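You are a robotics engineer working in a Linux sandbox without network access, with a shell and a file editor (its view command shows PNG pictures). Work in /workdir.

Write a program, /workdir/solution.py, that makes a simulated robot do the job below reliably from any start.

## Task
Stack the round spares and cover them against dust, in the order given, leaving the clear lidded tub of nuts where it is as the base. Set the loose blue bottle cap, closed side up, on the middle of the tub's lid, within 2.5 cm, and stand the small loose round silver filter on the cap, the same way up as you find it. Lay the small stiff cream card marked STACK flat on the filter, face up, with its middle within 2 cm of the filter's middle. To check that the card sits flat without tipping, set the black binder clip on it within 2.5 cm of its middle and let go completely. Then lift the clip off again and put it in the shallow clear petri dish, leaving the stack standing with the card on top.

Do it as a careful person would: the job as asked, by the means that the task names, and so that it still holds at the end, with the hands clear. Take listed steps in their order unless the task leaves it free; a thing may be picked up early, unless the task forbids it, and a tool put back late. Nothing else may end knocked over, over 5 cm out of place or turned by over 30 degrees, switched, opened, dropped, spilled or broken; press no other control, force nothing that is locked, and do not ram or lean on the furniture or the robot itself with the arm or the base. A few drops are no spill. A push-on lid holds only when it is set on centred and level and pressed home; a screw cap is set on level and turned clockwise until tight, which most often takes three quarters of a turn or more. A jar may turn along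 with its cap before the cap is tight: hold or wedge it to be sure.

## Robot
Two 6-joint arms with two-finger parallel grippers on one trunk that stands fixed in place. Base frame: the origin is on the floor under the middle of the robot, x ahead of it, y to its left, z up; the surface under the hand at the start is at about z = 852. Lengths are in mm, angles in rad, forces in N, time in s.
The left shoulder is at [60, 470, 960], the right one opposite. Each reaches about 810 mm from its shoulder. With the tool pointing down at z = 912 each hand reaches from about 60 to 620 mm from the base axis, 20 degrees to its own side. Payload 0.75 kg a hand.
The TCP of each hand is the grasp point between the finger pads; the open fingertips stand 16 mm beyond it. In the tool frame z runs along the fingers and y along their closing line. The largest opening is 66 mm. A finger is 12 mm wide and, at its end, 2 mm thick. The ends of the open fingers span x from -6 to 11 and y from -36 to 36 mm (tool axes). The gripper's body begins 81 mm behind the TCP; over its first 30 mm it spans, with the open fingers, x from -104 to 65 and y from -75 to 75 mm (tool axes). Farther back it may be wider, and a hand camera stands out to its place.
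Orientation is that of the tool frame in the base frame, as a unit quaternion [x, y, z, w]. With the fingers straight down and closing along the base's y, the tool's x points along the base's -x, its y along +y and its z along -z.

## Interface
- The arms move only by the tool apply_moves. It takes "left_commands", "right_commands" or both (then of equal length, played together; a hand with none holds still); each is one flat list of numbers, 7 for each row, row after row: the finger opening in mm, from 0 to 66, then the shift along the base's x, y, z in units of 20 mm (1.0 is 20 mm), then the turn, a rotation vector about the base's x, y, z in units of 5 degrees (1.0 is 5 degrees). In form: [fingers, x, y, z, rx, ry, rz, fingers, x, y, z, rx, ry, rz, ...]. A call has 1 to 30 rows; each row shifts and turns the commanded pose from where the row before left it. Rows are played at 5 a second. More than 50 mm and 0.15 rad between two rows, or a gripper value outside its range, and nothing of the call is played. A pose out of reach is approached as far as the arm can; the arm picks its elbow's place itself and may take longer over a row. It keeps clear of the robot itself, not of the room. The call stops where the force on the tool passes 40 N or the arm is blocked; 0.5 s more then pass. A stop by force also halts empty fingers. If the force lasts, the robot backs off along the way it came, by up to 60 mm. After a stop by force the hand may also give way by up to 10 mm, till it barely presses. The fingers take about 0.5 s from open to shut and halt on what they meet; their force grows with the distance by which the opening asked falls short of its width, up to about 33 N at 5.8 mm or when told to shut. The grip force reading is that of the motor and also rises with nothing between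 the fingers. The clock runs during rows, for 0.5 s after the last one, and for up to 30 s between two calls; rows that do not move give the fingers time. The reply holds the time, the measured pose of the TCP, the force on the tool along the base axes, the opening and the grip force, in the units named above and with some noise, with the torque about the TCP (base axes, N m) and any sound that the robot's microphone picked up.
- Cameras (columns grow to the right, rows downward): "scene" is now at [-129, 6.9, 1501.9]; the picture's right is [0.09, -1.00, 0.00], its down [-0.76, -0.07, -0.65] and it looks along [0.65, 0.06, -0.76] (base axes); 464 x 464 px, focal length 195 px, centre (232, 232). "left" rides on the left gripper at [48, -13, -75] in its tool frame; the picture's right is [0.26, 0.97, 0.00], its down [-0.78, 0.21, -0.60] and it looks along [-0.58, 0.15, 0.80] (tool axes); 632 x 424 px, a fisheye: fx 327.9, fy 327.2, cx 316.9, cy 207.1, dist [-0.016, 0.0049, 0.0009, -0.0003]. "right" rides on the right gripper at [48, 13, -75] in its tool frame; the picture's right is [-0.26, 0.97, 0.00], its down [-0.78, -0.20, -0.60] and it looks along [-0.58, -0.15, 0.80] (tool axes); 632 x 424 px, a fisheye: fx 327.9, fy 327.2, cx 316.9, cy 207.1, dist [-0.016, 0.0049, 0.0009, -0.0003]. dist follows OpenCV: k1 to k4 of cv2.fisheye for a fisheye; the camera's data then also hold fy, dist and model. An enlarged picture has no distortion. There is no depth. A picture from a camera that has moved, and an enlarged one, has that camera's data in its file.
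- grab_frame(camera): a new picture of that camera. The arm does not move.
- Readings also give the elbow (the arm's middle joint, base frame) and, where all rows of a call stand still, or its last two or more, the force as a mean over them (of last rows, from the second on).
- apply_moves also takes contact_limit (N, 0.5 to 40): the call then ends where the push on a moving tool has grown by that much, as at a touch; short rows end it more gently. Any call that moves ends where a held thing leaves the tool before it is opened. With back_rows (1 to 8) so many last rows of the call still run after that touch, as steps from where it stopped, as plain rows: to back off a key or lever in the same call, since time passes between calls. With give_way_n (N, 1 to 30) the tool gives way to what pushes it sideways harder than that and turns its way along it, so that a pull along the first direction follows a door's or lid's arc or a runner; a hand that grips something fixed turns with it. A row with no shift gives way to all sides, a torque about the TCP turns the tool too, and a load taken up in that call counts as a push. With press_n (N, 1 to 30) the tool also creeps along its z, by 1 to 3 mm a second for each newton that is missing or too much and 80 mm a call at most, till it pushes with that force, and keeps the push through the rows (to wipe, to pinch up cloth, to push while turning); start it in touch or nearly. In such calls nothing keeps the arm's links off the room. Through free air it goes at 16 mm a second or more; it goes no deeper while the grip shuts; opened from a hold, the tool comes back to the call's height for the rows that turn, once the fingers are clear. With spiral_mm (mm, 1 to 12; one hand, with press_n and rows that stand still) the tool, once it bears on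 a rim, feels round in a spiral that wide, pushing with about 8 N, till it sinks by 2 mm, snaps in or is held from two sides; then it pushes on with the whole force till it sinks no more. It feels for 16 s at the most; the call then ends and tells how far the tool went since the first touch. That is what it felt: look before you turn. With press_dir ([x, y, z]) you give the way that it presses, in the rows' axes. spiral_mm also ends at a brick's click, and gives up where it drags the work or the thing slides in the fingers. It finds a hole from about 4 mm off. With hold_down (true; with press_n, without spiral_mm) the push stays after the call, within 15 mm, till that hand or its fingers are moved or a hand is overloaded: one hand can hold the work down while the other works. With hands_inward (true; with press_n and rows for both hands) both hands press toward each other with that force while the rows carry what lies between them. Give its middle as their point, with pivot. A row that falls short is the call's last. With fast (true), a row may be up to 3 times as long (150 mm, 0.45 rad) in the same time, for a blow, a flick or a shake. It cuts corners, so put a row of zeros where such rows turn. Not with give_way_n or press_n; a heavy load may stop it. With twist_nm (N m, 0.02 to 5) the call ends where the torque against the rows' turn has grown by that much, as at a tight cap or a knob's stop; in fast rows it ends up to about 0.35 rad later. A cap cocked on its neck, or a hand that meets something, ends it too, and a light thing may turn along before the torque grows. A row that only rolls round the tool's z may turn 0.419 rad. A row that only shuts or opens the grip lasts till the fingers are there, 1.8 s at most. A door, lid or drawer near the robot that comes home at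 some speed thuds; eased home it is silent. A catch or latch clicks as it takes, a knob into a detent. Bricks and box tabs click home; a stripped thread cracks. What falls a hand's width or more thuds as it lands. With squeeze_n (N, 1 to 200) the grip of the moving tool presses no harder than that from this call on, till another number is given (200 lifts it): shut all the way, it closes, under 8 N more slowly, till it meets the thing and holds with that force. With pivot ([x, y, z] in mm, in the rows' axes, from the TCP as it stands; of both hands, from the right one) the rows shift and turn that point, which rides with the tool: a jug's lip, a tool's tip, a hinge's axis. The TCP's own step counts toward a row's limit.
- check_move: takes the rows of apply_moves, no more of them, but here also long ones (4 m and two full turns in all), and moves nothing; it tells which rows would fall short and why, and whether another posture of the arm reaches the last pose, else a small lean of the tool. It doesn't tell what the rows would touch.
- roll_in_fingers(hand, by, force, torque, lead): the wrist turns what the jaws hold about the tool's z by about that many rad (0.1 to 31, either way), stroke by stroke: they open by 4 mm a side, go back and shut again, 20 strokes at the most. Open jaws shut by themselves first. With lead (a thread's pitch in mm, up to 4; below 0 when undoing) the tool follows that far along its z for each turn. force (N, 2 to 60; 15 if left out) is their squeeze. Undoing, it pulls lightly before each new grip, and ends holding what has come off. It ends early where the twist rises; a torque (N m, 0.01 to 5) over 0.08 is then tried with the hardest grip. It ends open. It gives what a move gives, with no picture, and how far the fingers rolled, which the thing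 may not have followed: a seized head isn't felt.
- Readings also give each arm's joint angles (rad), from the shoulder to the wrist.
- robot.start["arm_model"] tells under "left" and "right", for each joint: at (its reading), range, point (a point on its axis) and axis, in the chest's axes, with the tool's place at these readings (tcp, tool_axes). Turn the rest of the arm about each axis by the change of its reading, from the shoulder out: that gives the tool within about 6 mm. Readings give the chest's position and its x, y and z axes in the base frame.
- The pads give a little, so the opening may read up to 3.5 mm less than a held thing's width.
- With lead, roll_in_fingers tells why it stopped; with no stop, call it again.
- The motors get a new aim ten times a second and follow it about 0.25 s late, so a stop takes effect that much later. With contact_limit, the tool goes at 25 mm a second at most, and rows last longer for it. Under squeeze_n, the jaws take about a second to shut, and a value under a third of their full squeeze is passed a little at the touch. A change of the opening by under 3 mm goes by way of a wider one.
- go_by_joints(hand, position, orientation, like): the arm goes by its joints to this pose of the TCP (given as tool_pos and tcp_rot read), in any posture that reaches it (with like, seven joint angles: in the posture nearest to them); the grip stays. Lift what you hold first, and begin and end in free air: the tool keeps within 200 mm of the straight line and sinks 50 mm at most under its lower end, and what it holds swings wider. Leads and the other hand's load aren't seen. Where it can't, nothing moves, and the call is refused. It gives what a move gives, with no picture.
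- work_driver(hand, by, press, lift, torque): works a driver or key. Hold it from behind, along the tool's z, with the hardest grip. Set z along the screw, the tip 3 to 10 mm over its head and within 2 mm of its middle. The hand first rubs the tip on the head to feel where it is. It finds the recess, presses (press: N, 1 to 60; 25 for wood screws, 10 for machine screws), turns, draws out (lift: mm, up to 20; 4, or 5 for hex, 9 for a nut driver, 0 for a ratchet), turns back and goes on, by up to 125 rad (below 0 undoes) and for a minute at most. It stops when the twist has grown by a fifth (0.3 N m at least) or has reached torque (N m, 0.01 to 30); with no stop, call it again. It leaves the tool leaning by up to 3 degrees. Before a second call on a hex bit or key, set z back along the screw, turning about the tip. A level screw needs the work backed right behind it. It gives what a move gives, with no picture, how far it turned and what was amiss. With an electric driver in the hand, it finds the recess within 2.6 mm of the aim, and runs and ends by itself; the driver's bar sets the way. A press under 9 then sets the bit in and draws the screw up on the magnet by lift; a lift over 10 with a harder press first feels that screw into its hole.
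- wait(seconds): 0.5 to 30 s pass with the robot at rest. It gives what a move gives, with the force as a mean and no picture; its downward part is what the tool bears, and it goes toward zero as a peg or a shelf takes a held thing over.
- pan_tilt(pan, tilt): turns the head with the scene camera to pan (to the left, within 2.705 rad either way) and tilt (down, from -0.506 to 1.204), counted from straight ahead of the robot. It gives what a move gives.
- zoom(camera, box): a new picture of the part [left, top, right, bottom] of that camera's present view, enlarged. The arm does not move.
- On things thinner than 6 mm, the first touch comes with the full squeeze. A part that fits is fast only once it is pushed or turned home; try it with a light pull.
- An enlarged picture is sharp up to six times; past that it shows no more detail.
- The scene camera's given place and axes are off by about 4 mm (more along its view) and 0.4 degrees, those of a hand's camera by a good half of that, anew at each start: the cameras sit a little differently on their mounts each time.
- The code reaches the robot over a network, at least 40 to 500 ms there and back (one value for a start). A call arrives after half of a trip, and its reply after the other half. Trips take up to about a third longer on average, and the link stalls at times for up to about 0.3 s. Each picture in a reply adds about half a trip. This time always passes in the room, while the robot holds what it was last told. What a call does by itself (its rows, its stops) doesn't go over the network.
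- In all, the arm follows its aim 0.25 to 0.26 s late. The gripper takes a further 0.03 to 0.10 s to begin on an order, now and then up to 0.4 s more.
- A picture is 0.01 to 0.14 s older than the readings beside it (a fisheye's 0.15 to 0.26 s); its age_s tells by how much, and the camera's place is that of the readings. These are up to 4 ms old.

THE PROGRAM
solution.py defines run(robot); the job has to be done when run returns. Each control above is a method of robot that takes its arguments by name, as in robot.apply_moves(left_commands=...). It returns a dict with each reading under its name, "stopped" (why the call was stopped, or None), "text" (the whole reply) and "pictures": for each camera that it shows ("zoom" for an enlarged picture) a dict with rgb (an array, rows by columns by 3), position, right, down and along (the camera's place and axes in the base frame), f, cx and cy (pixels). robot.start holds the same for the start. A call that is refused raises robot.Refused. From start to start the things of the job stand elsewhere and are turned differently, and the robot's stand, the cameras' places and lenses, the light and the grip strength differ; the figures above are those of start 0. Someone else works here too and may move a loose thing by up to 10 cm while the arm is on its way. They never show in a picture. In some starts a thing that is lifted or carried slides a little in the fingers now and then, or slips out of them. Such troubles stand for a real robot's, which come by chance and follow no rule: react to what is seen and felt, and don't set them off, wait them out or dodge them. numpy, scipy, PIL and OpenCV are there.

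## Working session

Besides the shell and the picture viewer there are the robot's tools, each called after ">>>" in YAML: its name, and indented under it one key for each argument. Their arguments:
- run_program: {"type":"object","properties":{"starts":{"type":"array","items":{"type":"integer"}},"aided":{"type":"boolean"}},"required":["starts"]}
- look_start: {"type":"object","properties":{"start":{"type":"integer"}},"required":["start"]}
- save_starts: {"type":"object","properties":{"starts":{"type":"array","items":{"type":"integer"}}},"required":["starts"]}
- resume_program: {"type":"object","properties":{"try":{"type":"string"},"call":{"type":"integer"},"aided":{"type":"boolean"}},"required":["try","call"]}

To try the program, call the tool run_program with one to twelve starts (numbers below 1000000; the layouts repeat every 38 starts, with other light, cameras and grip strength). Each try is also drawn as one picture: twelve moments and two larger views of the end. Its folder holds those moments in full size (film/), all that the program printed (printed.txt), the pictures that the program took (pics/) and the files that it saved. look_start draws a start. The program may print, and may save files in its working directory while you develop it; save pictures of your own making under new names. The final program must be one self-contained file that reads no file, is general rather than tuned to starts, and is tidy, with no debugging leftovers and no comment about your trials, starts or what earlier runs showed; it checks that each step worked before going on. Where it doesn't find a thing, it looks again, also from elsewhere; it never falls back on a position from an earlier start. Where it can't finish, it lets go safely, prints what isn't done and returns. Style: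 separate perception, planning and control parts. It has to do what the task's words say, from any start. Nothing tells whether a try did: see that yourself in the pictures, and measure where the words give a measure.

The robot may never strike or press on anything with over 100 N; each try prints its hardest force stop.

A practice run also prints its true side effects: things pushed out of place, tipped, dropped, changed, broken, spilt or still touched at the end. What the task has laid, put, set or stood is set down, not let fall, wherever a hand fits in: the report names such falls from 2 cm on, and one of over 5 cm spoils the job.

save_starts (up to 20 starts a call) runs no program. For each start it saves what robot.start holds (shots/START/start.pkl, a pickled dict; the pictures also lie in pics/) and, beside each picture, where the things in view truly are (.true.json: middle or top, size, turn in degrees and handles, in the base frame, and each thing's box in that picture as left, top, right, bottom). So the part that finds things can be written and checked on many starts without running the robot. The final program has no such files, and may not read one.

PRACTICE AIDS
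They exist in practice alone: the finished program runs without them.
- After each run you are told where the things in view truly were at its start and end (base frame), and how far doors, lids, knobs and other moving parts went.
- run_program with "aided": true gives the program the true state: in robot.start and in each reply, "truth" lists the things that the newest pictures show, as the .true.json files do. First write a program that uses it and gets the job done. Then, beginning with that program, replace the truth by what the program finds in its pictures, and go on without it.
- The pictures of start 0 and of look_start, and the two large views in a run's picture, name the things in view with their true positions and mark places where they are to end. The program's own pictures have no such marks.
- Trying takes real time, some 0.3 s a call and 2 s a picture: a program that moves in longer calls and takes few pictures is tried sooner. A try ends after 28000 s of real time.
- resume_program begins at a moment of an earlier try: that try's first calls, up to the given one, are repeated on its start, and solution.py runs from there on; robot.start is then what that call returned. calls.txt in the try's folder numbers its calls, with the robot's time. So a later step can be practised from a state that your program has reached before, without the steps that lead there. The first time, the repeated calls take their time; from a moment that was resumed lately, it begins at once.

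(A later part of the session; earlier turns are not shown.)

```bash
cd /workdir && cat src/50*.py
```

```text
# ======================================================================================
# Planning
# ======================================================================================

STAND_OFF = 55.0  # how far behind its grip the hand stops for a look
RISE = 14.0  # the last part of the way down, which the wrist does alone
AMPLE = 30.0  # clearance beyond which more is worth nothing
DEAR = 6.0  # the cost of a plan beyond which the thing is first brought to a better place
TILTS = np.radians([5.0, 15.0, 25.0, 35.0, 42.0, 47.0, 51.0, 54.0, 57.0])
HEADINGS = np.radians(np.arange(-180.0, 180.0, 7.5))
LIFTS = np.array([[0.0, -lift, lift * fold, 0.0, 0.0, 0.0]
                  for lift in (0.1, 0.2, 0.3, 0.45, 0.6) for fold in (0.0, 0.6)])
BALANCE = {CLIP: np.array([-4.0, 0.0, 0.0])}  # the point of the underside that the weight rests on


class Room:
    """What is known to be where."""

    def __init__(self, calibration, places=()):
        self.calibration = calibration
        self.places = dict(places)

    def supposing(self, shape, pose):
        return Room(self.calibration, {**self.places, shape: pose})

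    @property
    def bench(self):
        return self.calibration.bench

    def top_of(self, shape):
        """The middle of the surface on which another thing can rest."""
        return self.places[shape].at + (shape.wall or shape.height) * UP

    def support_of(self, pose):
        """The thing on which something in this pose rests; None for the bench."""
        for shape, place in self.places.items():
            if (abs(self.top_of(shape)[2] - pose.at[2]) < 4.5 and place.at[2] < pose.at[2] - 0.2
                    and norm((pose.at - place.at)[:2]) < shape.radius):
                return shape
        return None

    def free_spots(self, shape):
        """Bare spots of the bench with room for this thing and the fingers."""
        spots = self.calibration.bare_spots()
        others = [other.distance(pose.inward(spots)) for other, pose in self.places.items() if other is not shape]
        return spots[np.min(others, axis=0) > shape.radius + 25.0]

    def distance(self, points, without=None):
        """How far each point is from the bench and the things."""
        things = [shape.distance(pose.inward(points)) for shape, pose in self.places.items() if shape is not without]
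        return np.min([points[:, 2] - self.bench, *things], axis=0)

    def clearances(self, model, joints, opening, without=None):
        """The room that is left round the fingers, whose tips may touch down, and round the rest of the arm."""
        elbow, wrist, hand = model.chain(joints)
        fingers = self.distance(np.vstack(finger_parts(hand.shifted(4.0 * UP), opening)), without)
        palm = self.distance(hand.outward(np.vstack(PALM)))
        forearm = self.distance(np.linspace(wrist, elbow, 8)) - ARM_RADIUS
        return fingers.min(), min(palm.min(), forearm.min())


class Grip(NamedTuple):
    """A way to hold a thing."""
    hand: Pose  # in the thing's frame
    opening: float  # of the fingers before they shut
    cost: float = 0.0
    yielding: Pose = Pose(np.zeros(3))  # how the thing moves as the fingers shut


class Plan(NamedTuple):
    cost: float
    grip: Grip
    pose: Pose  # of the thing


class Load(NamedTuple):
    """A thing in the fingers."""
    shape: Shape
    grip: Grip
    origin: Pose  # where it was taken


def pinching(point, axes):
    """The hand's pose with its fingertips on this point."""
    return Pose(np.array(point, float) - axes @ PINCH, axes)


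def turning(centre, turn):
    return Pose(centre) @ Pose(np.zeros(3), turn_by(turn)) @ Pose(-centre)


def tilt_cost(tilt):
    return min(12.0 * (tilt - np.radians(42.0)) ** 2, 1.2)


def round_grips(height, opening):
    return [Grip(pinching((0.0, 0.0, height), hand_axes(0.0, tilt)), opening, tilt_cost(tilt)) for tilt in TILTS]


def clip_grips():
    """Across the body near its spine, with the tips right down; a clip that lies askew is turned square."""
    grips = []
    for (heading, x), tilt, swerve in product(((0.0, -4.0), (np.pi, -5.0)), TILTS, (0.0, -0.17, 0.17, -0.35, 0.35)):
        axes = hand_axes(heading, tilt)
        point = np.array([x, 0.0, 0.5 + (axes @ (PINCH - TIP))[2]])
        grips.append(Grip(pinching(point, axes), 40.0, tilt_cost(tilt) + 7.0 * abs(swerve), turning(point, swerve * UP)))
    return grips


def card_grips():
    """Flat on an edge that juts out; the lower finger lifts that edge as the fingers shut."""
    grips = []
    for inward, lift, aside, swerve in product(spokes(4), (20.0, 28.0, 36.0, 44.0), (0.0, -16.0, 16.0),
                                               np.radians(np.arange(-45.0, 46.0, 7.5))):
        half, sideways = np.abs(inward[:2]) @ CARD.half, np.cross(UP, inward)
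        axes = hand_axes(bearing(inward) + swerve, np.pi / 2, np.pi / 2)
        grips.append(Grip(pinching((11.0 - half) * inward + aside * sideways, axes), OPEN,
                          swerve ** 2 + lift / 40.0 + abs(aside) / 20.0, turning(half * inward, sideways * lift / half / 2)))
    return grips


GRIPS = {CAP: round_grips(15.0, OPEN), FILTER: round_grips(10.5, 58.0), CARD: card_grips(), CLIP: clip_grips()}


def raised(hand, rise):
    """The hand with its fingertips so much higher: turned about the wrist, unless it points steeply down."""
    along = hand.axes[:, 2]
    tilt = np.arccos(-along[2])
    if tilt < 0.55:
        return hand.shifted(rise * UP)
    turn = turn_by(unit(np.cross(along, UP)) * (np.arccos(-along[2] - rise / WRIST_TO_TCP) - tilt))
    return Pose(hand.at + WRIST_TO_TCP * (turn @ along - along), turn @ hand.axes)


def backed_off(hand, distance):
    return hand.shifted(-distance * hand.axes[:, 2])


def pick_poses(shape, pose, grip):
    """The hand at its first look, just before it is there, and there."""
    hand = pose @ grip.yielding @ grip.hand
    if shape is CARD:
        ready = raised(hand, -10.0)
        return backed_off(ready, 35.0), ready, hand
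    ready = raised(hand, RISE)
    return backed_off(ready, STAND_OFF), ready, hand


def place_poses(shape, pose, grip):
    """The hand above the place, at it, and drawn back from it."""
    hand = pose @ grip.hand
    return raised(hand, 30.0), hand, backed_off(hand, 45.0) if shape is CARD else raised(hand, 45.0)


def release_opening(shape, grip):
    return 24.0 if shape is CARD else grip.opening


def balance_point(shape):
    return BALANCE.get(shape, np.zeros(3))


def resting(shape, spot, yaw):
    """The pose of a thing that stands with its weight on this spot."""
    return level_pose(spot, yaw) @ Pose(-balance_point(shape))


def extent(shape, pose, direction, start=np.zeros(3)):
    """How far it is in this direction from `start` (in an oblong thing's frame) to the thing's edge."""
    direction = (direction @ pose.axes)[:2]
    return np.min((shape.half - np.sign(direction) * start[:2]) / np.maximum(np.abs(direction), 1e-6))


def jutting_poses(card, box, overhang=26.0):
    """The card slid straight to each side of the box, till its nearest edge juts out."""
    for direction in spokes(4) @ box.axes.T:
        reach = extent(CARD, card, direction)
        yield card.shifted((extent(BOX, box, direction, box.inward(card.at)) + min(overhang, 0.55 * reach) - reach)
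                           * direction)


def card_stroke(card, box, goal):
    """Start and end of a fingertip's stroke that draws the card towards `goal`.

    The card lags behind the finger, so the stroke is as long as it may be if the card were to keep up."""
    direction, middle = unit(goal.at - card.at), box.inward(card.at)
    reach = extent(CARD, card, direction) - 14.0
    behind = min(reach, extent(BOX, box, -direction, middle) - 12.0)
    start = card.at + CARD.height * UP - behind * direction
    return start, start + min(extent(BOX, box, direction, middle) - 12.0, 1.15 * (behind + reach)) * direction


def joint_margin(motors):
    return np.min(np.ptp(JOINT_RANGE, axis=1) / 2 - np.abs(motors - JOINT_RANGE.mean(1)))


def straight_path(model, joints, target):
    """Joint vectors along the straight line to a pose, or None where the arm cannot follow it."""
    start = model.forward(joints)
    change = start.change_to(target)
    steps = int(np.ceil(max(norm(change[:3]) / 15.0, norm(change[3:]) / 0.06, 1e-9)))
    path = [joints]
    for step in range(1, steps + 1):
        joints = model.nearest_posture(start.nudged(change * step / steps), joints)
        if joints is None or np.abs(joints - path[-1]).max() > 0.5:
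            return None
        path.append(joints)
    return path[1:]


def cheapest(plans):
    return min((plan for plan in plans if np.isfinite(plan.cost)), key=lambda plan: plan.cost, default=None)


def cost_of(plan):
    return plan.cost if plan else np.inf


class Planner:
    """Chooses grips and routes for one arm."""

    def __init__(self, room, side):
        self.room, self.side = room, side

    @property
    def model(self):
        return self.room.calibration.kinematics(self.side)

    def posture(self, hand):
        """The joints for this pose, short of their stops, a stretched elbow and a straight wrist; else None."""
        for joints in self.model.postures(hand, -0.1):
            motors = joints - self.room.calibration.offsets(self.side)
            if motors[2] > 0.38 and motors[4] > 0.15 and joint_margin(motors) > 0.07:
                return joints
        return None

    def pick(self, shape, grip):
        """The best way to take a thing with this grip, or None."""
        pose = self.room.places[shape]
        poses = [pose] if shape.symmetry else [level_pose(pose.at, heading) for heading in HEADINGS]
        return cheapest(Plan(self._pick_cost(shape, pose, grip), grip, pose) for pose in poses)

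    def place(self, shape, grip, spot):
        """The best way to set a thing down with its weight on this spot, or None."""
        poses = [resting(shape, spot, heading) for heading in HEADINGS]
        return cheapest(Plan(self._place_cost(shape, pose, grip), grip, pose) for pose in poses)

    def transfer(self, shape, spot):
        """The best way to take a thing such that it can be set down on this spot, or None."""
        return cheapest(pick._replace(cost=pick.cost + cost_of(self.place(shape, pick.grip, spot)))
                        for pick in self._picks(shape)[:20])

    def relay(self, shape, taker, goal):
        """How to bring a thing to a bare spot from which `taker` can carry it to `goal`, or None."""
        picks, plans = self._picks(shape)[:4], []
        square = [grip for grip in GRIPS[shape] if np.allclose(grip.yielding.axes, np.eye(3))]
        onward = [plan for plan in (taker.place(shape, grip, goal) for grip in square) if plan]
        spots = self.room.free_spots(shape)
        spots = spots[np.argsort(norm(spots - self.room.places[shape].at))] if picks and onward else []
        for spot, swerve, flip in product(spots, (-0.5, 0.0, 0.5), (0.0, np.pi)):
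            pose = level_pose(spot, bearing(spot - taker.model.shoulder) + swerve + flip)
            plan = cheapest(Plan(pick.cost + self._place_cost(shape, pose, pick.grip), pick.grip, pose) for pick in picks)
            if plan:
                cost = min(taker._pick_cost(shape, pose, other.grip) + other.cost for other in onward)
                if cost < cheapest(onward).cost + 3.5:
                    plans.append(plan._replace(cost=plan.cost + 2.0 * cost))
            if len(plans) == 12:
                break
        return cheapest(plans)

    def stroke(self, start, end):
        """The best pose of the shut fingers to press on the card at `start` and slide to `end`, or None."""
        def cost(hand):
            return self._cost([raised(hand, rise).shifted(shift) for rise in (30.0, 0.0) for shift in (0.0, end - start)],
                              0.0, CARD)

        hands = [Pose(start - axes @ TIP, axes) for axes in starmap(hand_axes, product(HEADINGS, TILTS[3:7]))]
        return cheapest(Plan(cost(hand), None, hand) for hand in hands)

    def route(self, start, goal, opening, load=None):
        """Joint vectors that lead to `goal` over everything, as low as is safe."""
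        def clearance(joints):
            rooms = self.room.clearances(self.model, joints, opening)
            if load:
                pose = self.model.forward(joints) @ load.grip.hand.inverse()
                rooms += (self.room.distance(pose.outward(load.shape.edges[:, :3])).min(),)
            return min(rooms)

        def leg(first, last):
            return list(np.linspace(first, last, int(np.abs(last - first).max() / 0.04) + 2)[1:])

        def is_clear(path, widening):
            for joints in path:
                at = self.model.forward(joints).at
                needed = min([AMPLE] + [room - 3.0 + widening * norm(at - end) for end, room in ends])
                if joints[1] < JOINT_RANGE[1, 0] + 0.1 or clearance(joints) < needed:
                    return False
            return True

        ends = [(self.model.forward(joints).at, clearance(joints)) for joints in (start, goal)]
        for widening in (0.15, 0.06, 0.0):
            ups, downs = ([lift for lift in LIFTS if is_clear(leg(end, end + lift), widening)] for end in (start, goal))
            for up, down in sorted(product(ups, downs), key=lambda pair: norm(pair[0]) + norm(pair[1])):
                if is_clear(leg(start + up, goal + down), widening):
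                    return leg(start, start + up) + leg(start + up, goal + down) + leg(goal + down, goal)
        raise Trouble(f"there is no clear way for the {self.side} arm")

    def _picks(self, shape):
        return sorted(filter(None, (self.pick(shape, grip) for grip in GRIPS[shape])), key=cost_of)

    def _pick_cost(self, shape, pose, grip):
        return grip.cost + self._cost(pick_poses(shape, pose, grip), grip.opening, shape)

    def _place_cost(self, shape, pose, grip):
        return self._cost(place_poses(shape, pose, grip), release_opening(shape, grip), shape)

    def _cost(self, hands, opening, shape):
        """How awkward and how tight it is to go through these poses; it rises steeply towards the limits."""
        postures = []
        for hand in hands:
            postures.append(self.posture(hand))
            if postures[-1] is None or np.abs(postures[-1] - postures[0]).max() > 1.2:
                return np.inf
        fingers, arm = np.min([self.room.clearances(self.model, joints, opening, shape) for joints in postures], axis=0)
        if fingers < 1.0 or arm < 5.0:
            return np.inf
        return (max(map(self._awkwardness, postures)) + 3.0 / fingers
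                + 4.0 * (1.0 - min(arm, AMPLE) / AMPLE) ** 2 + 0.4 * max(0.0, 10.0 - arm))

    def _awkwardness(self, joints):
        hand, motors = self.model.forward(joints), joints - self.room.calibration.offsets(self.side)
        aside = np.cross(unit((hand.at - self.model.shoulder) * [1.0, 1.0, 0.0]), hand.axes[:, 2])[2]
        shortfalls = np.array([0.85 - motors[2], 0.5 - motors[2], 0.6 - motors[4], 0.25 - motors[4],
                               np.abs(motors[[3, 5]]).max() - 2.2, 0.15 - joint_margin(motors)])
        return 2.0 * aside ** 2 + np.maximum(shortfalls, 0.0) @ [3.0, 20.0, 3.0, 20.0, 1.0, 20.0]
```

```bash
cd /workdir && cat src/60*.py
```

```text
# ======================================================================================
# Control
# ======================================================================================


LIGHT_JOINTS = np.array([True, False, False, True, True, True])


def friction_band(model, joints):
    """Middle and half width of the range by which each joint's aim can lead it while it rests."""
    elbow, wrist, tool = model.chain(joints)
    outward = unit(np.r_[(wrist - model.shoulder)[:2], 0.0])
    levers = (np.array([elbow, wrist, tool.at]) - model.shoulder) @ outward / 1000.0
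    load = levers @ [11.0, 13.0, 4.6]
    middle = [0.0, -0.0023 * load, -0.006, 0.0, 0.0, 0.0]
    half = [0.002, 0.010 + 0.0008 * abs(load), 0.008, 0.003, 0.004, 0.003]
    return np.array(middle), np.array(half)


class Link:
    """The robot, its latest readings and its cameras."""

    def __init__(self, robot):
        self.robot = robot
        self.readings = robot.start
        self.calibration = Calibration({
            side: self._tool(side).inverse() @ self._pose(robot.start["pictures"][side]) for side in SIDES})
        self._wide = {name: self._view(name, picture) for name, picture in robot.start["pictures"].items()}

    def call(self, control, **arguments):
        try:
            reply = getattr(self.robot, control)(**arguments)
        except self.robot.Refused as refusal:
            raise Trouble(f"{control} was refused: {refusal}") from refusal
        if "left_tool_pos" in reply:
            self.readings = reply
        return reply

    def motors(self, side, tool=None):
        coarse = np.delete(self.readings[f"{side}_joint angles"], 2)
        return NOMINAL[side].sharpened(coarse, tool or self._tool(side))

    def picture(self, camera):
        """A full picture, placed by the readings alone."""
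        picture = self.call("grab_frame", camera=camera)["pictures"][camera]
        self._wide[camera] = self._view(camera, picture)
        return self._wide[camera]

    def enlarged(self, camera, middle, half):
        """An enlarged square of the camera's view, placed by the readings alone."""
        size = self._wide[camera].size
        half = min(max(half, size[0] / 12), size.min() / 2)
        middle = np.clip(middle, half, size - half)
        box = [float(edge) for edge in np.r_[middle - half, middle + half]]
        return self._view(camera, self.call("zoom", camera=camera, box=box)["pictures"]["zoom"])

    def outlook(self, camera):
        """What the camera covers now, without taking a picture."""
        motors = None if camera == "scene" else self.motors(camera)
        return self.calibration.corrected(replace(self._wide[camera], motors=motors))

    def close_up(self, camera, points):
        """A calibrated, enlarged picture that holds these points."""
        pixels = self.outlook(camera).project(points)
        low, high = pixels.min(0), pixels.max(0)
        return self.calibration.corrected(self.enlarged(camera, (low + high) / 2, (high - low).max() / 2))

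    def _tool(self, side):
        return Pose(np.array(self.readings[f"{side}_tool_pos"]),
                    Rotation.from_quat(self.readings[f"{side}_tcp_rot"]).as_matrix())

    @staticmethod
    def _pose(picture):
        axes = np.array([picture["right"], picture["down"], picture["along"]]).T
        return Pose(np.array(picture["position"]), Rotation.from_matrix(axes).as_matrix())

    def _view(self, camera, picture):
        view = View(camera, picture["rgb"], self._pose(picture),
                    np.array([picture["f"], picture.get("fy", picture["f"])]),
                    np.array([picture["cx"], picture["cy"]]) - 0.5,
                    picture["dist"] if picture.get("model") == "fisheye" else None)
        if camera == "scene":
            return view
        tool = view.pose @ self.calibration.mounts[camera].inverse()
        return replace(view, motors=self.motors(camera, tool), opening=self.readings[f"{camera}_grip_width"])


class Arm:
    """One arm.  Poses and joints are the calibrated ones; friction is made up for joint by joint."""

    def __init__(self, link, side):
        self.link, self.side = link, side
        self.opening = OPEN
        self._forget_aim()

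    @property
    def model(self):
        return self.link.calibration.kinematics(self.side)

    @property
    def joints(self):
        return self.link.motors(self.side) + self.link.calibration.offsets(self.side)

    @property
    def pose(self):
        return self.model.forward(self.joints)

    @property
    def width(self):
        return self.link.readings[f"{self.side}_grip_width"]

    def follow(self, path, pace=30.0, **options):
        """Go through these joint vectors, by about `pace` mm a row, easing in and out."""
        knots = np.array([self.joints, *path])
        poses = [self.model.forward(joints) for joints in knots]
        changes = np.array([a.change_to(b) for a, b in zip(poses, poses[1:])])
        lengths = np.maximum(norm(changes[:, :3]), 330.0 * np.abs(np.diff(knots, axis=0)).max(1))
        lengths = np.r_[0.0, np.cumsum(np.maximum(lengths, 330.0 * norm(changes[:, 3:])) + 1e-6)]
        rows = int(np.ceil(1.3 * lengths[-1] / pace))
        time = np.arange(1, rows + 1) / rows
        along = lengths[-1] * (time - 0.3 * np.sin(2 * np.pi * time) / (2 * np.pi))
        self._drive(np.array([np.interp(along, lengths, column) for column in knots.T]).T, **options)

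    def straight(self, target, pace=20.0, **options):
        path = straight_path(self.model, self.joints, target)
        if path is None:
            raise Mishap(f"the {self.side} hand cannot go straight to {target.at.round()}")
        self.follow(path, pace, **options)

    def swing(self, joints):
        """Go to a posture through free air, also where the wrist has to flip."""
        aim = joints - self.link.calibration.offsets(self.side)
        pose = NOMINAL[self.side].forward(aim)
        reply = self.link.call("go_by_joints", hand=self.side, position=pose.at.tolist(),
                               orientation=Rotation.from_matrix(pose.axes).as_quat().tolist(),
                               like=np.insert(aim, 2, 0.0).tolist())
        self._check(reply)
        middle, half = friction_band(self.model, joints)
        self._aim = aim
        self._lead = np.clip((joints - self.joints - middle) / half, -1.0, 1.0)

    def settle(self, target, point=(0.0, 0.0, 0.0), tolerance=1.5, lean=0.035, tries=7):
        """Bring a point of the hand to where `target` has it; the wrist does the fine work."""
        for _ in range(tries):
            miss = self._miss(self.pose, target, point)
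            if norm(miss[:3]) < tolerance and norm(miss[3:]) < lean:
                break
            goal = self.wrist_posture(target, point)
            miss = self._miss(self.model.forward(goal), target, point)
            if norm(miss[:3]) > 0.9 * tolerance or norm(miss[3:]) > 0.9 * lean:
                goal = self.model.nearest_posture(target, self.joints)
            if goal is None:
                raise Mishap(f"{target.at.round()} is out of the {self.side} hand's reach")
            self.follow([goal], pace=8.0)
        return norm(self._miss(self.pose, target, point)[:3])

    def ease(self, target, point):
        """The last few millimetres, in one slow move: by the light joints alone where they can do it."""
        goal = self.wrist_posture(target, point)
        if abs(self._miss(self.model.forward(goal), target, point)[2]) > 0.6:
            self.straight(target, 3.0)
        else:
            self.follow([goal], pace=4.0)

    def wrist_posture(self, target, point=(0.0, 0.0, 0.0)):
        """The joints that come nearest to `target` with shoulder and elbow left as they are."""
        joints, weight = self.joints, np.array([1.0, 1.0, 3.0, 25.0, 25.0, 25.0])
        for _ in range(3):
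            pose, slope = self.model.forward(joints), self.model.jacobian(joints)
            slope[:3] += np.cross(slope[3:].T, pose.axes @ point).T
            slope = np.vstack([weight[:, None] * slope[:, LIGHT_JOINTS], 3.0 * np.eye(4)])
            miss = np.r_[weight * self._miss(pose, target, point), np.zeros(4)]
            joints[LIGHT_JOINTS] += np.linalg.lstsq(slope, miss, rcond=None)[0]
        return joints

    def fingers(self, opening, rows=1, **options):
        """Open or shut the fingers evenly over so many rows."""
        openings = np.linspace(self.opening, opening, rows + 1)[1:]
        self._play([self._aim] * (rows + 2), [*openings, opening, opening], **options)

    @staticmethod
    def _miss(pose, target, point):
        return np.r_[target.outward(point) - pose.outward(point), pose.change_to(target)[3:]]

    def _drive(self, path, **options):
        """Play one row for each joint vector, then rest the aims in the middle of their bands."""
        start = self.joints
        middle, half = friction_band(self.model, start)
        bias = self._aim - start - middle - self._lead * half
        moving = np.abs(np.r_[[start], path] - start).max(0) > 0.0008
        aims, lead, last = [], self._lead, start
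        for joints in path:
            lead = np.where(np.abs(joints - last) > 1e-5, np.sign(joints - last), lead) * moving
            middle, half = friction_band(self.model, joints)
            aims.append(joints + bias + middle + lead * half)
            last = joints
        aims += [aims[-1]] * 2
        self._play(aims, [self.opening] * len(aims), **options)
        self._lead = np.clip((self._aim - bias - self.joints - middle) / half, -1.0, 1.0)

    def _play(self, aims, openings, **options):
        rows, pose = [], NOMINAL[self.side].forward(self._aim)
        for aim, opening in zip(aims, openings):
            change = pose.change_to(NOMINAL[self.side].forward(aim))
            parts = int(np.ceil(max(norm(change[:3]) / 48.0, norm(change[3:]) / 0.145, 1e-9)))
            rows += [np.r_[opening, change[:3] / 20.0 / parts, np.degrees(change[3:]) / 5.0 / parts]] * parts
            pose = pose.nudged(change)
        self._aim, self.opening = aims[-1], openings[-1]
        for batch in np.array_split(np.array(rows), int(np.ceil(len(rows) / 30))):
            self._check(self.link.call("apply_moves", **{f"{self.side}_commands": batch.ravel().tolist()},
                                       **options))

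    def _check(self, reply):
        if reply["stopped"]:
            self._forget_aim()
            raise Mishap(f"the {self.side} arm was stopped: {reply['stopped']}")

    def _forget_aim(self):
        self._aim, self._lead = self.link.motors(self.side), np.zeros(6)
```

```bash
cd /workdir && cat src/70*.py; cat dev/x_spy.py dev/x4.py
```

```text
# ======================================================================================
# The job
# ======================================================================================

SURVEY_POSES = {  # place of the hand; its heading, tilt and roll in degrees
    "left": [((350, 270, 1090), (-35, 0, 0)), ((330, 330, 1060), (-10, 15, 45)), ((400, 180, 1070), (-65, 20, -40)),
             ((500, 300, 1080), (-25, 30, 0)), ((420, 40, 1100), (-35, 45, 60)), ((380, 60, 1090), (-80, 35, -50)),
             ((300, 200, 1060), (-50, 5, 0))],
    "right": [((320, -170, 1090), (50, 0, 0)), ((340, -80, 1070), (65, 15, 40)), ((330, -130, 1060), (25, 20, -45)),
              ((460, -230, 1110), (25, 5, 0)), ((420, -60, 1090), (50, 35, 0)), ((330, -20, 1080), (70, 25, -60))]}
PARKED = {"left": ((280, 380, 1220), (-22, 15, 0)), "right": ((280, -380, 1220), (22, 15, 0))}
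LOOKOUTS = [("right", ((470, -270, 1100), (15, 5, 0)), np.array([580.0, -240.0])),
            ("right", ((430, -90, 1100), (42, 18, 0)), np.array([540.0, 0.0])),
            ("right", ((290, -170, 1100), (40, 0, 0)), np.array([370.0, -100.0])),
            ("left", ((500, 230, 1110), (-25, 15, 0)), np.array([640.0, 170.0])),
            ("left", ((300, 170, 1100), (-45, 0, 0)), np.array([380.0, 100.0])),
            ("left", ((340, 370, 1100), (-15, 0, 0)), np.array([450.0, 340.0]))]
WIDTH = {CAP: 47.0, FILTER: 37.0, CARD: 0.0, CLIP: 25.5}
SQUEEZE = 20.0
DISH_FLOOR = 4.0
STEPS = ((CAP, TUB), (FILTER, CAP), (CARD, FILTER), (CLIP, CARD), (CLIP, DISH))
ALLOWED_OFFSET = {TUB: 20.0, CAP: 8.0, FILTER: 12.0, CARD: 20.0, DISH: 25.0}
PRECISION = {CAP: 2.5, FILTER: 1.5, CARD: 1.2, CLIP: 1.2}
IN_HAND = np.array([2.5, 0.7, 2.5, 0.02, 0.06, 0.02])


def hand_pose(at, degrees):
    return Pose(np.array(at, float), hand_axes(*np.radians(degrees)))


class Job:
    def __init__(self, robot):
        self.link = Link(robot)
        self.calibration = self.link.calibration
        self.room = Room(self.calibration)
        self.eyes = Eyes(self.link)
        self.arms = {side: Arm(self.link, side) for side in SIDES}
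        self.planners = {side: Planner(self.room, side) for side in SIDES}
        self.loads = dict.fromkeys(SIDES)
        self.doubts = []
        self.last_seen = {}

    def survey(self):
        left = self.arms["left"]
        start = left.pose
        if start.at[1] > 480.0:
            left.straight(start.shifted([-15.0, 0.0, 0.0]))
            left.straight(Pose(np.array([start.at[0] - 15.0, 560.0, min(start.at[2], 1170.0)]), start.axes), 30.0)
            left.straight(hand_pose((215, 400, 1170), (-10, 0, 0)), 30.0)
        for side, arm in self.arms.items():
            arm.swing(self.planners[side].posture(hand_pose(*PARKED[side])))
        self.link.call("pan_tilt", pan=0.0, tilt=0.75)
        wide = self.link.picture("scene")
        tiles = [self.link.enlarged("scene", wide.project(middle), 0.0) for middle in TILE_MIDDLES]
        self.calibration.set_map(tiles)
        views = []
        for side, arm in self.arms.items():
            matched = 0
            for pose in SURVEY_POSES[side]:
                arm.follow([arm.model.nearest_posture(hand_pose(*pose), arm.joints)], 40.0)
                views.append(self.link.picture(side))
                matched += self.calibration.learn(views[-1], (15, 3) if matched else (40, 8, 3))
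            arm.follow([self.planners[side].posture(hand_pose(*PARKED[side]))], 40.0)
        for view in list(self.calibration.sightings):
            self.calibration.learn(view, (3,))
        self.views = [self.calibration.corrected(view) for view in tiles]

    # Finding

    def top_of(self, shape):
        return self.room.places[shape].at + (DISH_FLOOR if shape is DISH else shape.height) * UP

    def surfaces(self, shape):
        """The grids of places at which the thing could stand."""
        def round_about(middle, reach):
            places = level_grid([(value - reach, value + reach) for value in middle[:2]], middle[2], shape.step)
            return places[norm(places - middle) < reach]

        if shape is BOX:
            return [round_about(self.room.places[CARD].at * [1, 1, 0] + self.room.bench * UP, 120.0)]
        levels = [self.room.bench + rise for rise in ((BOX.height, 0.0) if shape is CARD else (0.0,))]
        holders = {CAP: (TUB,), FILTER: (TUB, CAP), CARD: (FILTER,), CLIP: (TUB, CARD, DISH, BOX)}.get(shape, ())
        return ([level_grid(SEARCH_AREA, level, shape.step).reshape(-1, 3) for level in levels]
                + [round_about(self.top_of(holder), holder.radius) for holder in holders
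                   if holder in self.room.places and shape in self.last_seen])

    def viewpoints(self, shape):
        """Sets of pictures to search, from the handiest to those for which a hand has to move."""
        hint = self.last_seen.get(shape)
        if shape is BOX:
            yield [self.eyes.tile("scene", self.room.places[CARD].at - BOX.height / 2 * UP, 210.0)]
        elif hint is None:
            yield self.views
        else:
            yield [self.eyes.tile("scene", hint, 150.0 + shape.radius)]
            yield [self.eyes.tile("scene", middle) for middle in TILE_MIDDLES]
        if hint is None:
            hint = self.room.places[BOX].at + [150.0, 0.0, 0.0] if BOX in self.room.places else TILE_MIDDLES.mean(0)
        for side, pose, middle in sorted(LOOKOUTS, key=lambda lookout: norm(lookout[2] - hint[:2])):
            self.travel(side, hand_pose(*pose))
            views = [self.eyes.tile(side, np.r_[middle, self.room.bench] + 75.0 * spoke, 100.0) for spoke in spokes(4, 0.5)]
            self.park(side)
            yield views

    def locate(self, shape):
        """Make sure of a thing's place; if it is not where it was, search for it."""
        known = self.room.places.pop(shape, None)
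        if known:
            fit = self.eyes.measure("scene", shape, known, shape.standing(3.0))
            note('locate', shape.name, fit.quality, fit.pose.at - known.at)
            if self.belief(shape, fit) > 0.8 * CONVINCING[shape]:
                return self.settle_on(shape, fit.pose)
            self.last_seen[shape] = known.at
        best = Fit(None, 0.0)
        for views in self.viewpoints(shape):
            fits = [Fit(fit.pose, self.belief(shape, fit))
                    for places in self.surfaces(shape) for fit in search(shape, views, places)]
            note('search', shape.name, views[0].camera, [(round(f.quality, 2), f.pose.at.round().tolist()) for f in sorted(fits, key=lambda f: -f.quality)[:3]])
            best = max([best, *fits], key=lambda fit: fit.quality)
            if best.quality > CONVINCING[shape]:
                break
        if best.quality < 0.75 * CONVINCING[shape]:
            raise Trouble(f"the {shape.name} cannot be found")
        return self.settle_on(shape, best.pose)

    def settle_on(self, shape, pose):
        self.room.places[shape], self.last_seen[shape] = pose, pose.at

    def belief(self, shape, fit):
        """A fit's quality, less a part for each time that a close look found nothing there."""
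        return fit.quality - 0.15 * sum(other is shape and is_same(shape, fit.pose, pose) for other, pose in self.doubts)

    def look_closely(self, side, shape, pose):
        """The thing's pose as the hand's own camera has it."""
        fit = self.eyes.measure(side, shape, pose, shape.standing(3.0) + [0.0, 0.0, 1.5, 0.0, 0.0, 0.0])
        note('close', shape.name, fit.quality, fit.pose.at - pose.at, np.degrees(wrap(fit.pose.yaw - pose.yaw)))
        if fit.quality > PRESENT:
            return fit.pose
        fit = self.eyes.measure("scene", shape, self.room.places[shape], shape.standing(1.5))
        note('close by scene', fit.quality)
        if shape is not CLIP and fit.quality > 0.8 * CONVINCING[shape]:
            return pose
        self.doubts.append((shape, pose))
        raise Mishap(f"the {shape.name} is not where it was")

    # Moving

    def travel(self, side, hand):
        arm, planner = self.arms[side], self.planners[side]
        goal = planner.posture(hand)
        if goal is None:
            raise Mishap(f"{hand.at.round()} is out of the {side} hand's reach")
        if np.abs(goal - arm.joints).max() > 0.06:
            arm.follow(planner.route(arm.joints, goal, arm.width, self.loads[side]), 32.0 if self.loads[side] else 44.0)

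    def park(self, side):
        self.travel(side, hand_pose(*PARKED[side]))

    def take(self, side, shape, plan):
        arm, grip, pose = self.arms[side], plan.grip, plan.pose
        if arm.opening != grip.opening:
            arm.fingers(grip.opening)
        self.travel(side, pick_poses(shape, pose, grip)[0])
        pose = self.look_closely(side, shape, pose)
        ready = pick_poses(shape, pose, grip)[1]
        arm.straight(ready, 14.0)
        note('settle', arm.settle(ready, PINCH))
        pose = self.look_closely(side, shape, pose)
        hand = pick_poses(shape, pose, grip)[2]
        arm.ease(hand, PINCH)
        note('eased', arm.pose.outward(PINCH) - hand.outward(PINCH))
        held = (pose @ grip.prising).inverse() @ arm.pose
        arm.fingers(0.0, 6 if shape is CARD else 1, squeeze_n=SQUEEZE)
        note('width', arm.width)
        if abs(arm.width - WIDTH[shape]) > 5.0:
            arm.fingers(grip.opening)
            arm.straight(pick_poses(shape, pose, grip)[0], 10.0)
            raise Mishap(f"the fingers did not close on the {shape.name}")
        del self.room.places[shape]
        self.loads[side] = (shape, held @ Pose(np.array([0.0, held.inward(grip.hand.at)[1], 0.0])))
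        arm.ease(raised(arm.pose, 8.0), PINCH)
        arm.straight(backed_off(arm.pose, 20.0).shifted(20.0 * UP), 10.0)
        self.check_load(side)

    def check_load(self, side, offset=0.0):
        """Make sure that the thing is still in the fingers, and see how it sits there."""
        arm, (shape, grip) = self.arms[side], self.loads[side]
        camera, hand = ("scene", arm.pose.shifted(-offset)) if shape is CARD else (side, arm.pose)
        pose = hand @ grip.inverse()
        self.last_seen[shape] = pose.at * [1.0, 1.0, 0.0] + self.room.bench * UP
        spread = IN_HAND if shape is not CARD else [3.0, 0.3, 3.0, 0.03, 0.06, 0.02]
        fit = self.eyes.measure(camera, shape, pose, spread, hand @ Pose(PINCH))
        ch = pose.change_to(fit.pose); note('held', shape.name, fit.quality, ch[:3], np.degrees(ch[3:] @ hand.axes), arm.width)
        if shape is CARD:
            self.eyes.close_up(side, shape, pose)
        if abs(arm.width - WIDTH[shape]) > 5.0 or (shape is CARD and fit.quality < PRESENT):
            self.loads[side] = None
            raise Mishap(f"the {shape.name} has slipped out of the fingers")
        if fit.quality > PRESENT:
            self.loads[side] = (shape, fit.pose.inverse() @ hand)

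    def set_down(self, side, pose, opening, support=None):
        arm, (shape, grip) = self.arms[side], self.loads[side]
        point, offset = BALANCE.get(shape, np.zeros(3)), np.zeros(3)
        self.travel(side, raised(pose @ grip, 30.0))
        for rise in (9.0, -0.7):
            if support:
                offset = self.look_closely(side, support, self.room.places[support]).at - self.room.places[support].at
            self.check_load(side, offset)
            grip = self.loads[side][1]
            target = raised(pose.shifted(offset) @ grip, rise)
            if rise > 0.0:
                note('settle', arm.settle(target, grip.inward(point), PRECISION[shape]))
        arm.ease(target, grip.inward(point))
        note('eased', arm.pose.outward(grip.inward(point)) - target.outward(grip.inward(point)))
        probe(self, 'down', shape)
        pose = level_pose(pose.at, (arm.pose @ grip.inverse()).yaw)
        arm.fingers(opening)
        self.loads[side] = None
        self.settle_on(shape, pose)
        arm.straight(place_poses(shape, arm.pose @ grip.inverse(), Grip(grip, opening))[2], 7.0)

    def slide_card(self, spot):
        """Draw the card with a fingertip till it juts out from the box far enough to be pinched."""
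        card, options = self.room.places[CARD], []
        for goal in jutting_poses(card, self.room.places[BOX]):
            self.room.places[CARD] = goal
            plan = self.planners["left"].transfer(CARD, spot)
            options += [(plan.cost + norm(goal.at - card.at) / 100.0, goal)] if plan else []
        self.room.places[CARD] = card
        for (_, goal), side in product(sorted(options, key=lambda option: option[0]), SIDES[::-1]):
            hand = self.planners[side].drag(self.top_of(CARD), goal.at + CARD.height * UP)
            if hand:
                break
        else:
            raise Trouble("the card lies where no finger gets under it")
        arm = self.arms[side]
        arm.fingers(0.0, squeeze_n=SQUEEZE)
        self.travel(side, raised(hand, 30.0))
        arm.settle(raised(hand, 9.0), TIP, 3.0)
        arm.ease(raised(hand, -5.0), TIP)
        note('pressed', arm.pose.outward(TIP) - hand.outward(TIP), goal.at - card.at)
        arm.straight(arm.pose.shifted(goal.at - card.at), 5.0)
        note('dragged', arm.pose.outward(TIP) - hand.outward(TIP))
        arm.ease(raised(arm.pose, 30.0), TIP)
        self.settle_on(CARD, goal)
        self.park(side)

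    def relay(self, shape, spot, taker):
        """Bring a thing that the left hand cannot use as it lies to a bare spot of the bench."""
        spots = self.free_spots(shape)
        plans = {side: self.planners[side].relay(shape, spots, taker, spot) for side in SIDES}
        side = min(SIDES, key=lambda side: plans[side].cost if plans[side] else np.inf)
        if plans[side] is None:
            raise Trouble(f"no hand can get at the {shape.name}")
        plan = plans[side]
        note('relay', side, plan.cost, plan.pose.at, len(spots))
        self.take(side, shape, self.planners[side].pick(shape, plan.grip))
        self.set_down(side, plan.pose, plan.grip.opening)
        self.park(side)

    def free_spots(self, shape):
        spots = self.calibration.bare_spots()
        return spots[
            np.min([other.distance(pose.inward(spots)) for other, pose in self.room.places.items()
                    if other is not shape], axis=0) > shape.radius + 25.0]

    # The steps

    def spot_on(self, support):
        """Where a thing is to rest on this support."""
        if support is CARD:
            return self.top_of(FILTER) + CARD.height * UP
        if support is TUB:
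            inward = (self.planners["left"].model.shoulder - self.top_of(TUB)) * [1.0, 1.0, 0.0]
            return self.top_of(TUB) + unit(inward) * np.clip(norm(inward) - 690.0, 0.0, 14.0)
        return self.top_of(support)

    def rests_on(self, shape, support):
        offset = self.room.places[shape].at - self.top_of(support)
        return abs(offset[2]) < 4.5 and norm(offset[:2]) < ALLOWED_OFFSET[support]

    def bring(self, shape, support):
        planner = self.planners["left"]
        self.locate(support)
        spot = self.spot_on(support)
        if self.loads["left"] is None:
            if shape is CARD:
                self.locate(BOX)
            plan = planner.transfer(shape, spot)
            note('plan', shape.name, plan and plan.cost)
            if plan is None or plan.cost > DEAR:
                return self.slide_card(spot) if shape is CARD else self.relay(shape, spot, planner)
            self.take("left", shape, plan)
            self.opening = CARD_RELEASE if shape is CARD else plan.grip.opening
        place = planner.place(shape, Grip(self.loads["left"][1], self.opening), spot)
        if place is None:
            raise Trouble(f"the {shape.name} cannot be brought to the {support.name} as it is held")
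        self.set_down("left", place.pose, self.opening, support)
        self.park("left")
        probe(self, 'parked', shape)

    def put(self, shape, support):
        """One attempt at a step; tells whether it is done."""
        if self.loads["left"] is None:
            self.locate(shape)
            if self.rests_on(shape, support):
                return True
        self.bring(shape, support)
        return False

    def ready_clip(self):
        """See to it that the clip can be picked up once the card is on the stack; tells whether it can."""
        self.locate(CLIP)
        taker = Planner(self.room.supposing(replace(CARD, half=None), Pose(self.top_of(FILTER))), "left")
        plan = taker.transfer(CLIP, self.spot_on(CARD))
        note('ready clip', plan and plan.cost)
        if plan and plan.cost < DEAR:
            return True
        self.relay(CLIP, self.spot_on(CARD), taker)
        return False

    def persist(self, attempt, *arguments):
        for _ in range(7):
            try:
                if attempt(*arguments):
                    return
            except Mishap as mishap:
                print(f"{mishap}; trying again")
                note('MISHAP', mishap); probe(self, 'mishap', arguments[0] if arguments else CLIP)
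                self.recover()
        raise Trouble("too many attempts have failed")

    def recover(self):
        for side, arm in self.arms.items():
            if self.loads[side]:
                try:
                    self.check_load(side)
                except Mishap:
                    pass
            self.park(side)

    def work(self):
        self.survey()
        for shape in (TUB, CAP, FILTER, DISH, CARD, BOX, CLIP):
            self.locate(shape)
        for shape, support in STEPS:
            if shape is CARD:
                self.persist(self.ready_clip)
            self.persist(self.put, shape, support)
            note('DONE', shape.name, support.name)
import pickle, time, json
np.set_printoptions(suppress=True,linewidth=200,precision=2)
D=np.radians
LOG=open('log.txt','a'); STATE={'views':[],'n':0}
NAMES={'tub':'tub lid','cap':'cap','filter':'spare filter','card':'sample card','clip':'binder clip','dish':'weighing dish','glove box':'box of nitrile gloves'}
def note(*a):
    l=STATE.get('link')
    print('[%d t%.0f v%d]'%(STATE['n'],l.readings['t'] if l else 0,len(STATE['views'])-1),*[('%.2f'%x if isinstance(x,float) else x) for x in a],file=LOG,flush=True)
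def conv(o):
    if isinstance(o,View): return {'__view':1,**{k:conv(v) for k,v in o.__dict__.items()}}
    if isinstance(o,Pose): return {'__pose':1,'at':o.at,'axes':o.axes}
    if isinstance(o,(list,tuple)): return [conv(x) for x in o]
    if isinstance(o,dict): return {k:conv(v) for k,v in o.items()}
    return o
def dumpviews(name,obj): pickle.dump(conv(obj),open(name,'wb'))
def spy(job):
    link=job.link; STATE['link']=link
    link.truths={t['name']:t for t in link.robot.start.get('truth') or []}
    call=link.call
    def c(*a,**k):
        STATE['n']+=1
        r=call(*a,**k)
        for t in r.get('truth') or []: link.truths[t['name']]=t
        return r
    link.call=c
    close=job.eyes.close_up
    def cu(camera,shape,pose):
        v=close(camera,shape,pose)
        STATE['views'].append({'view':v,'shape':shape.name,'pose':pose,'truth':dict(link.truths),'hand':{s:a.pose for s,a in job.arms.items()},'n':STATE['n']}); return v
    job.eyes.close_up=cu
def true(job,shape):
    t=job.link.truths.get(NAMES[shape.name])
    return t and (t.get('centre') or t.get('top'),t['yaw'],t.get('tilt'),t.get('foot_top_z'))
def probe(job,what,shape):
    if not job.link.truths: return
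    job.eyes.close_up('scene',shape,job.room.places.get(shape) or job.arms['left'].pose)
    note('TRUE',what,*[(s.name,true(job,s)) for s in {CAP:[CAP,TUB],FILTER:[FILTER,CAP],CARD:[CARD,FILTER],CLIP:[CLIP,CARD]}[shape]])
def finish(job):
    note('cpu',time.process_time())
    dumpviews('views.pkl',{'looks':STATE['views'],'survey':getattr(job,'views',[]),'errors':job.calibration.errors,'mounts':job.calibration.mounts,'places':{s.name:p for s,p in job.room.places.items()}})
def run(robot):
    job=Job(robot); spy(job)
    try: job.work()
    except Trouble as t: print('TROUBLE',t); note('TROUBLE',t)
    finally: finish(job)
```

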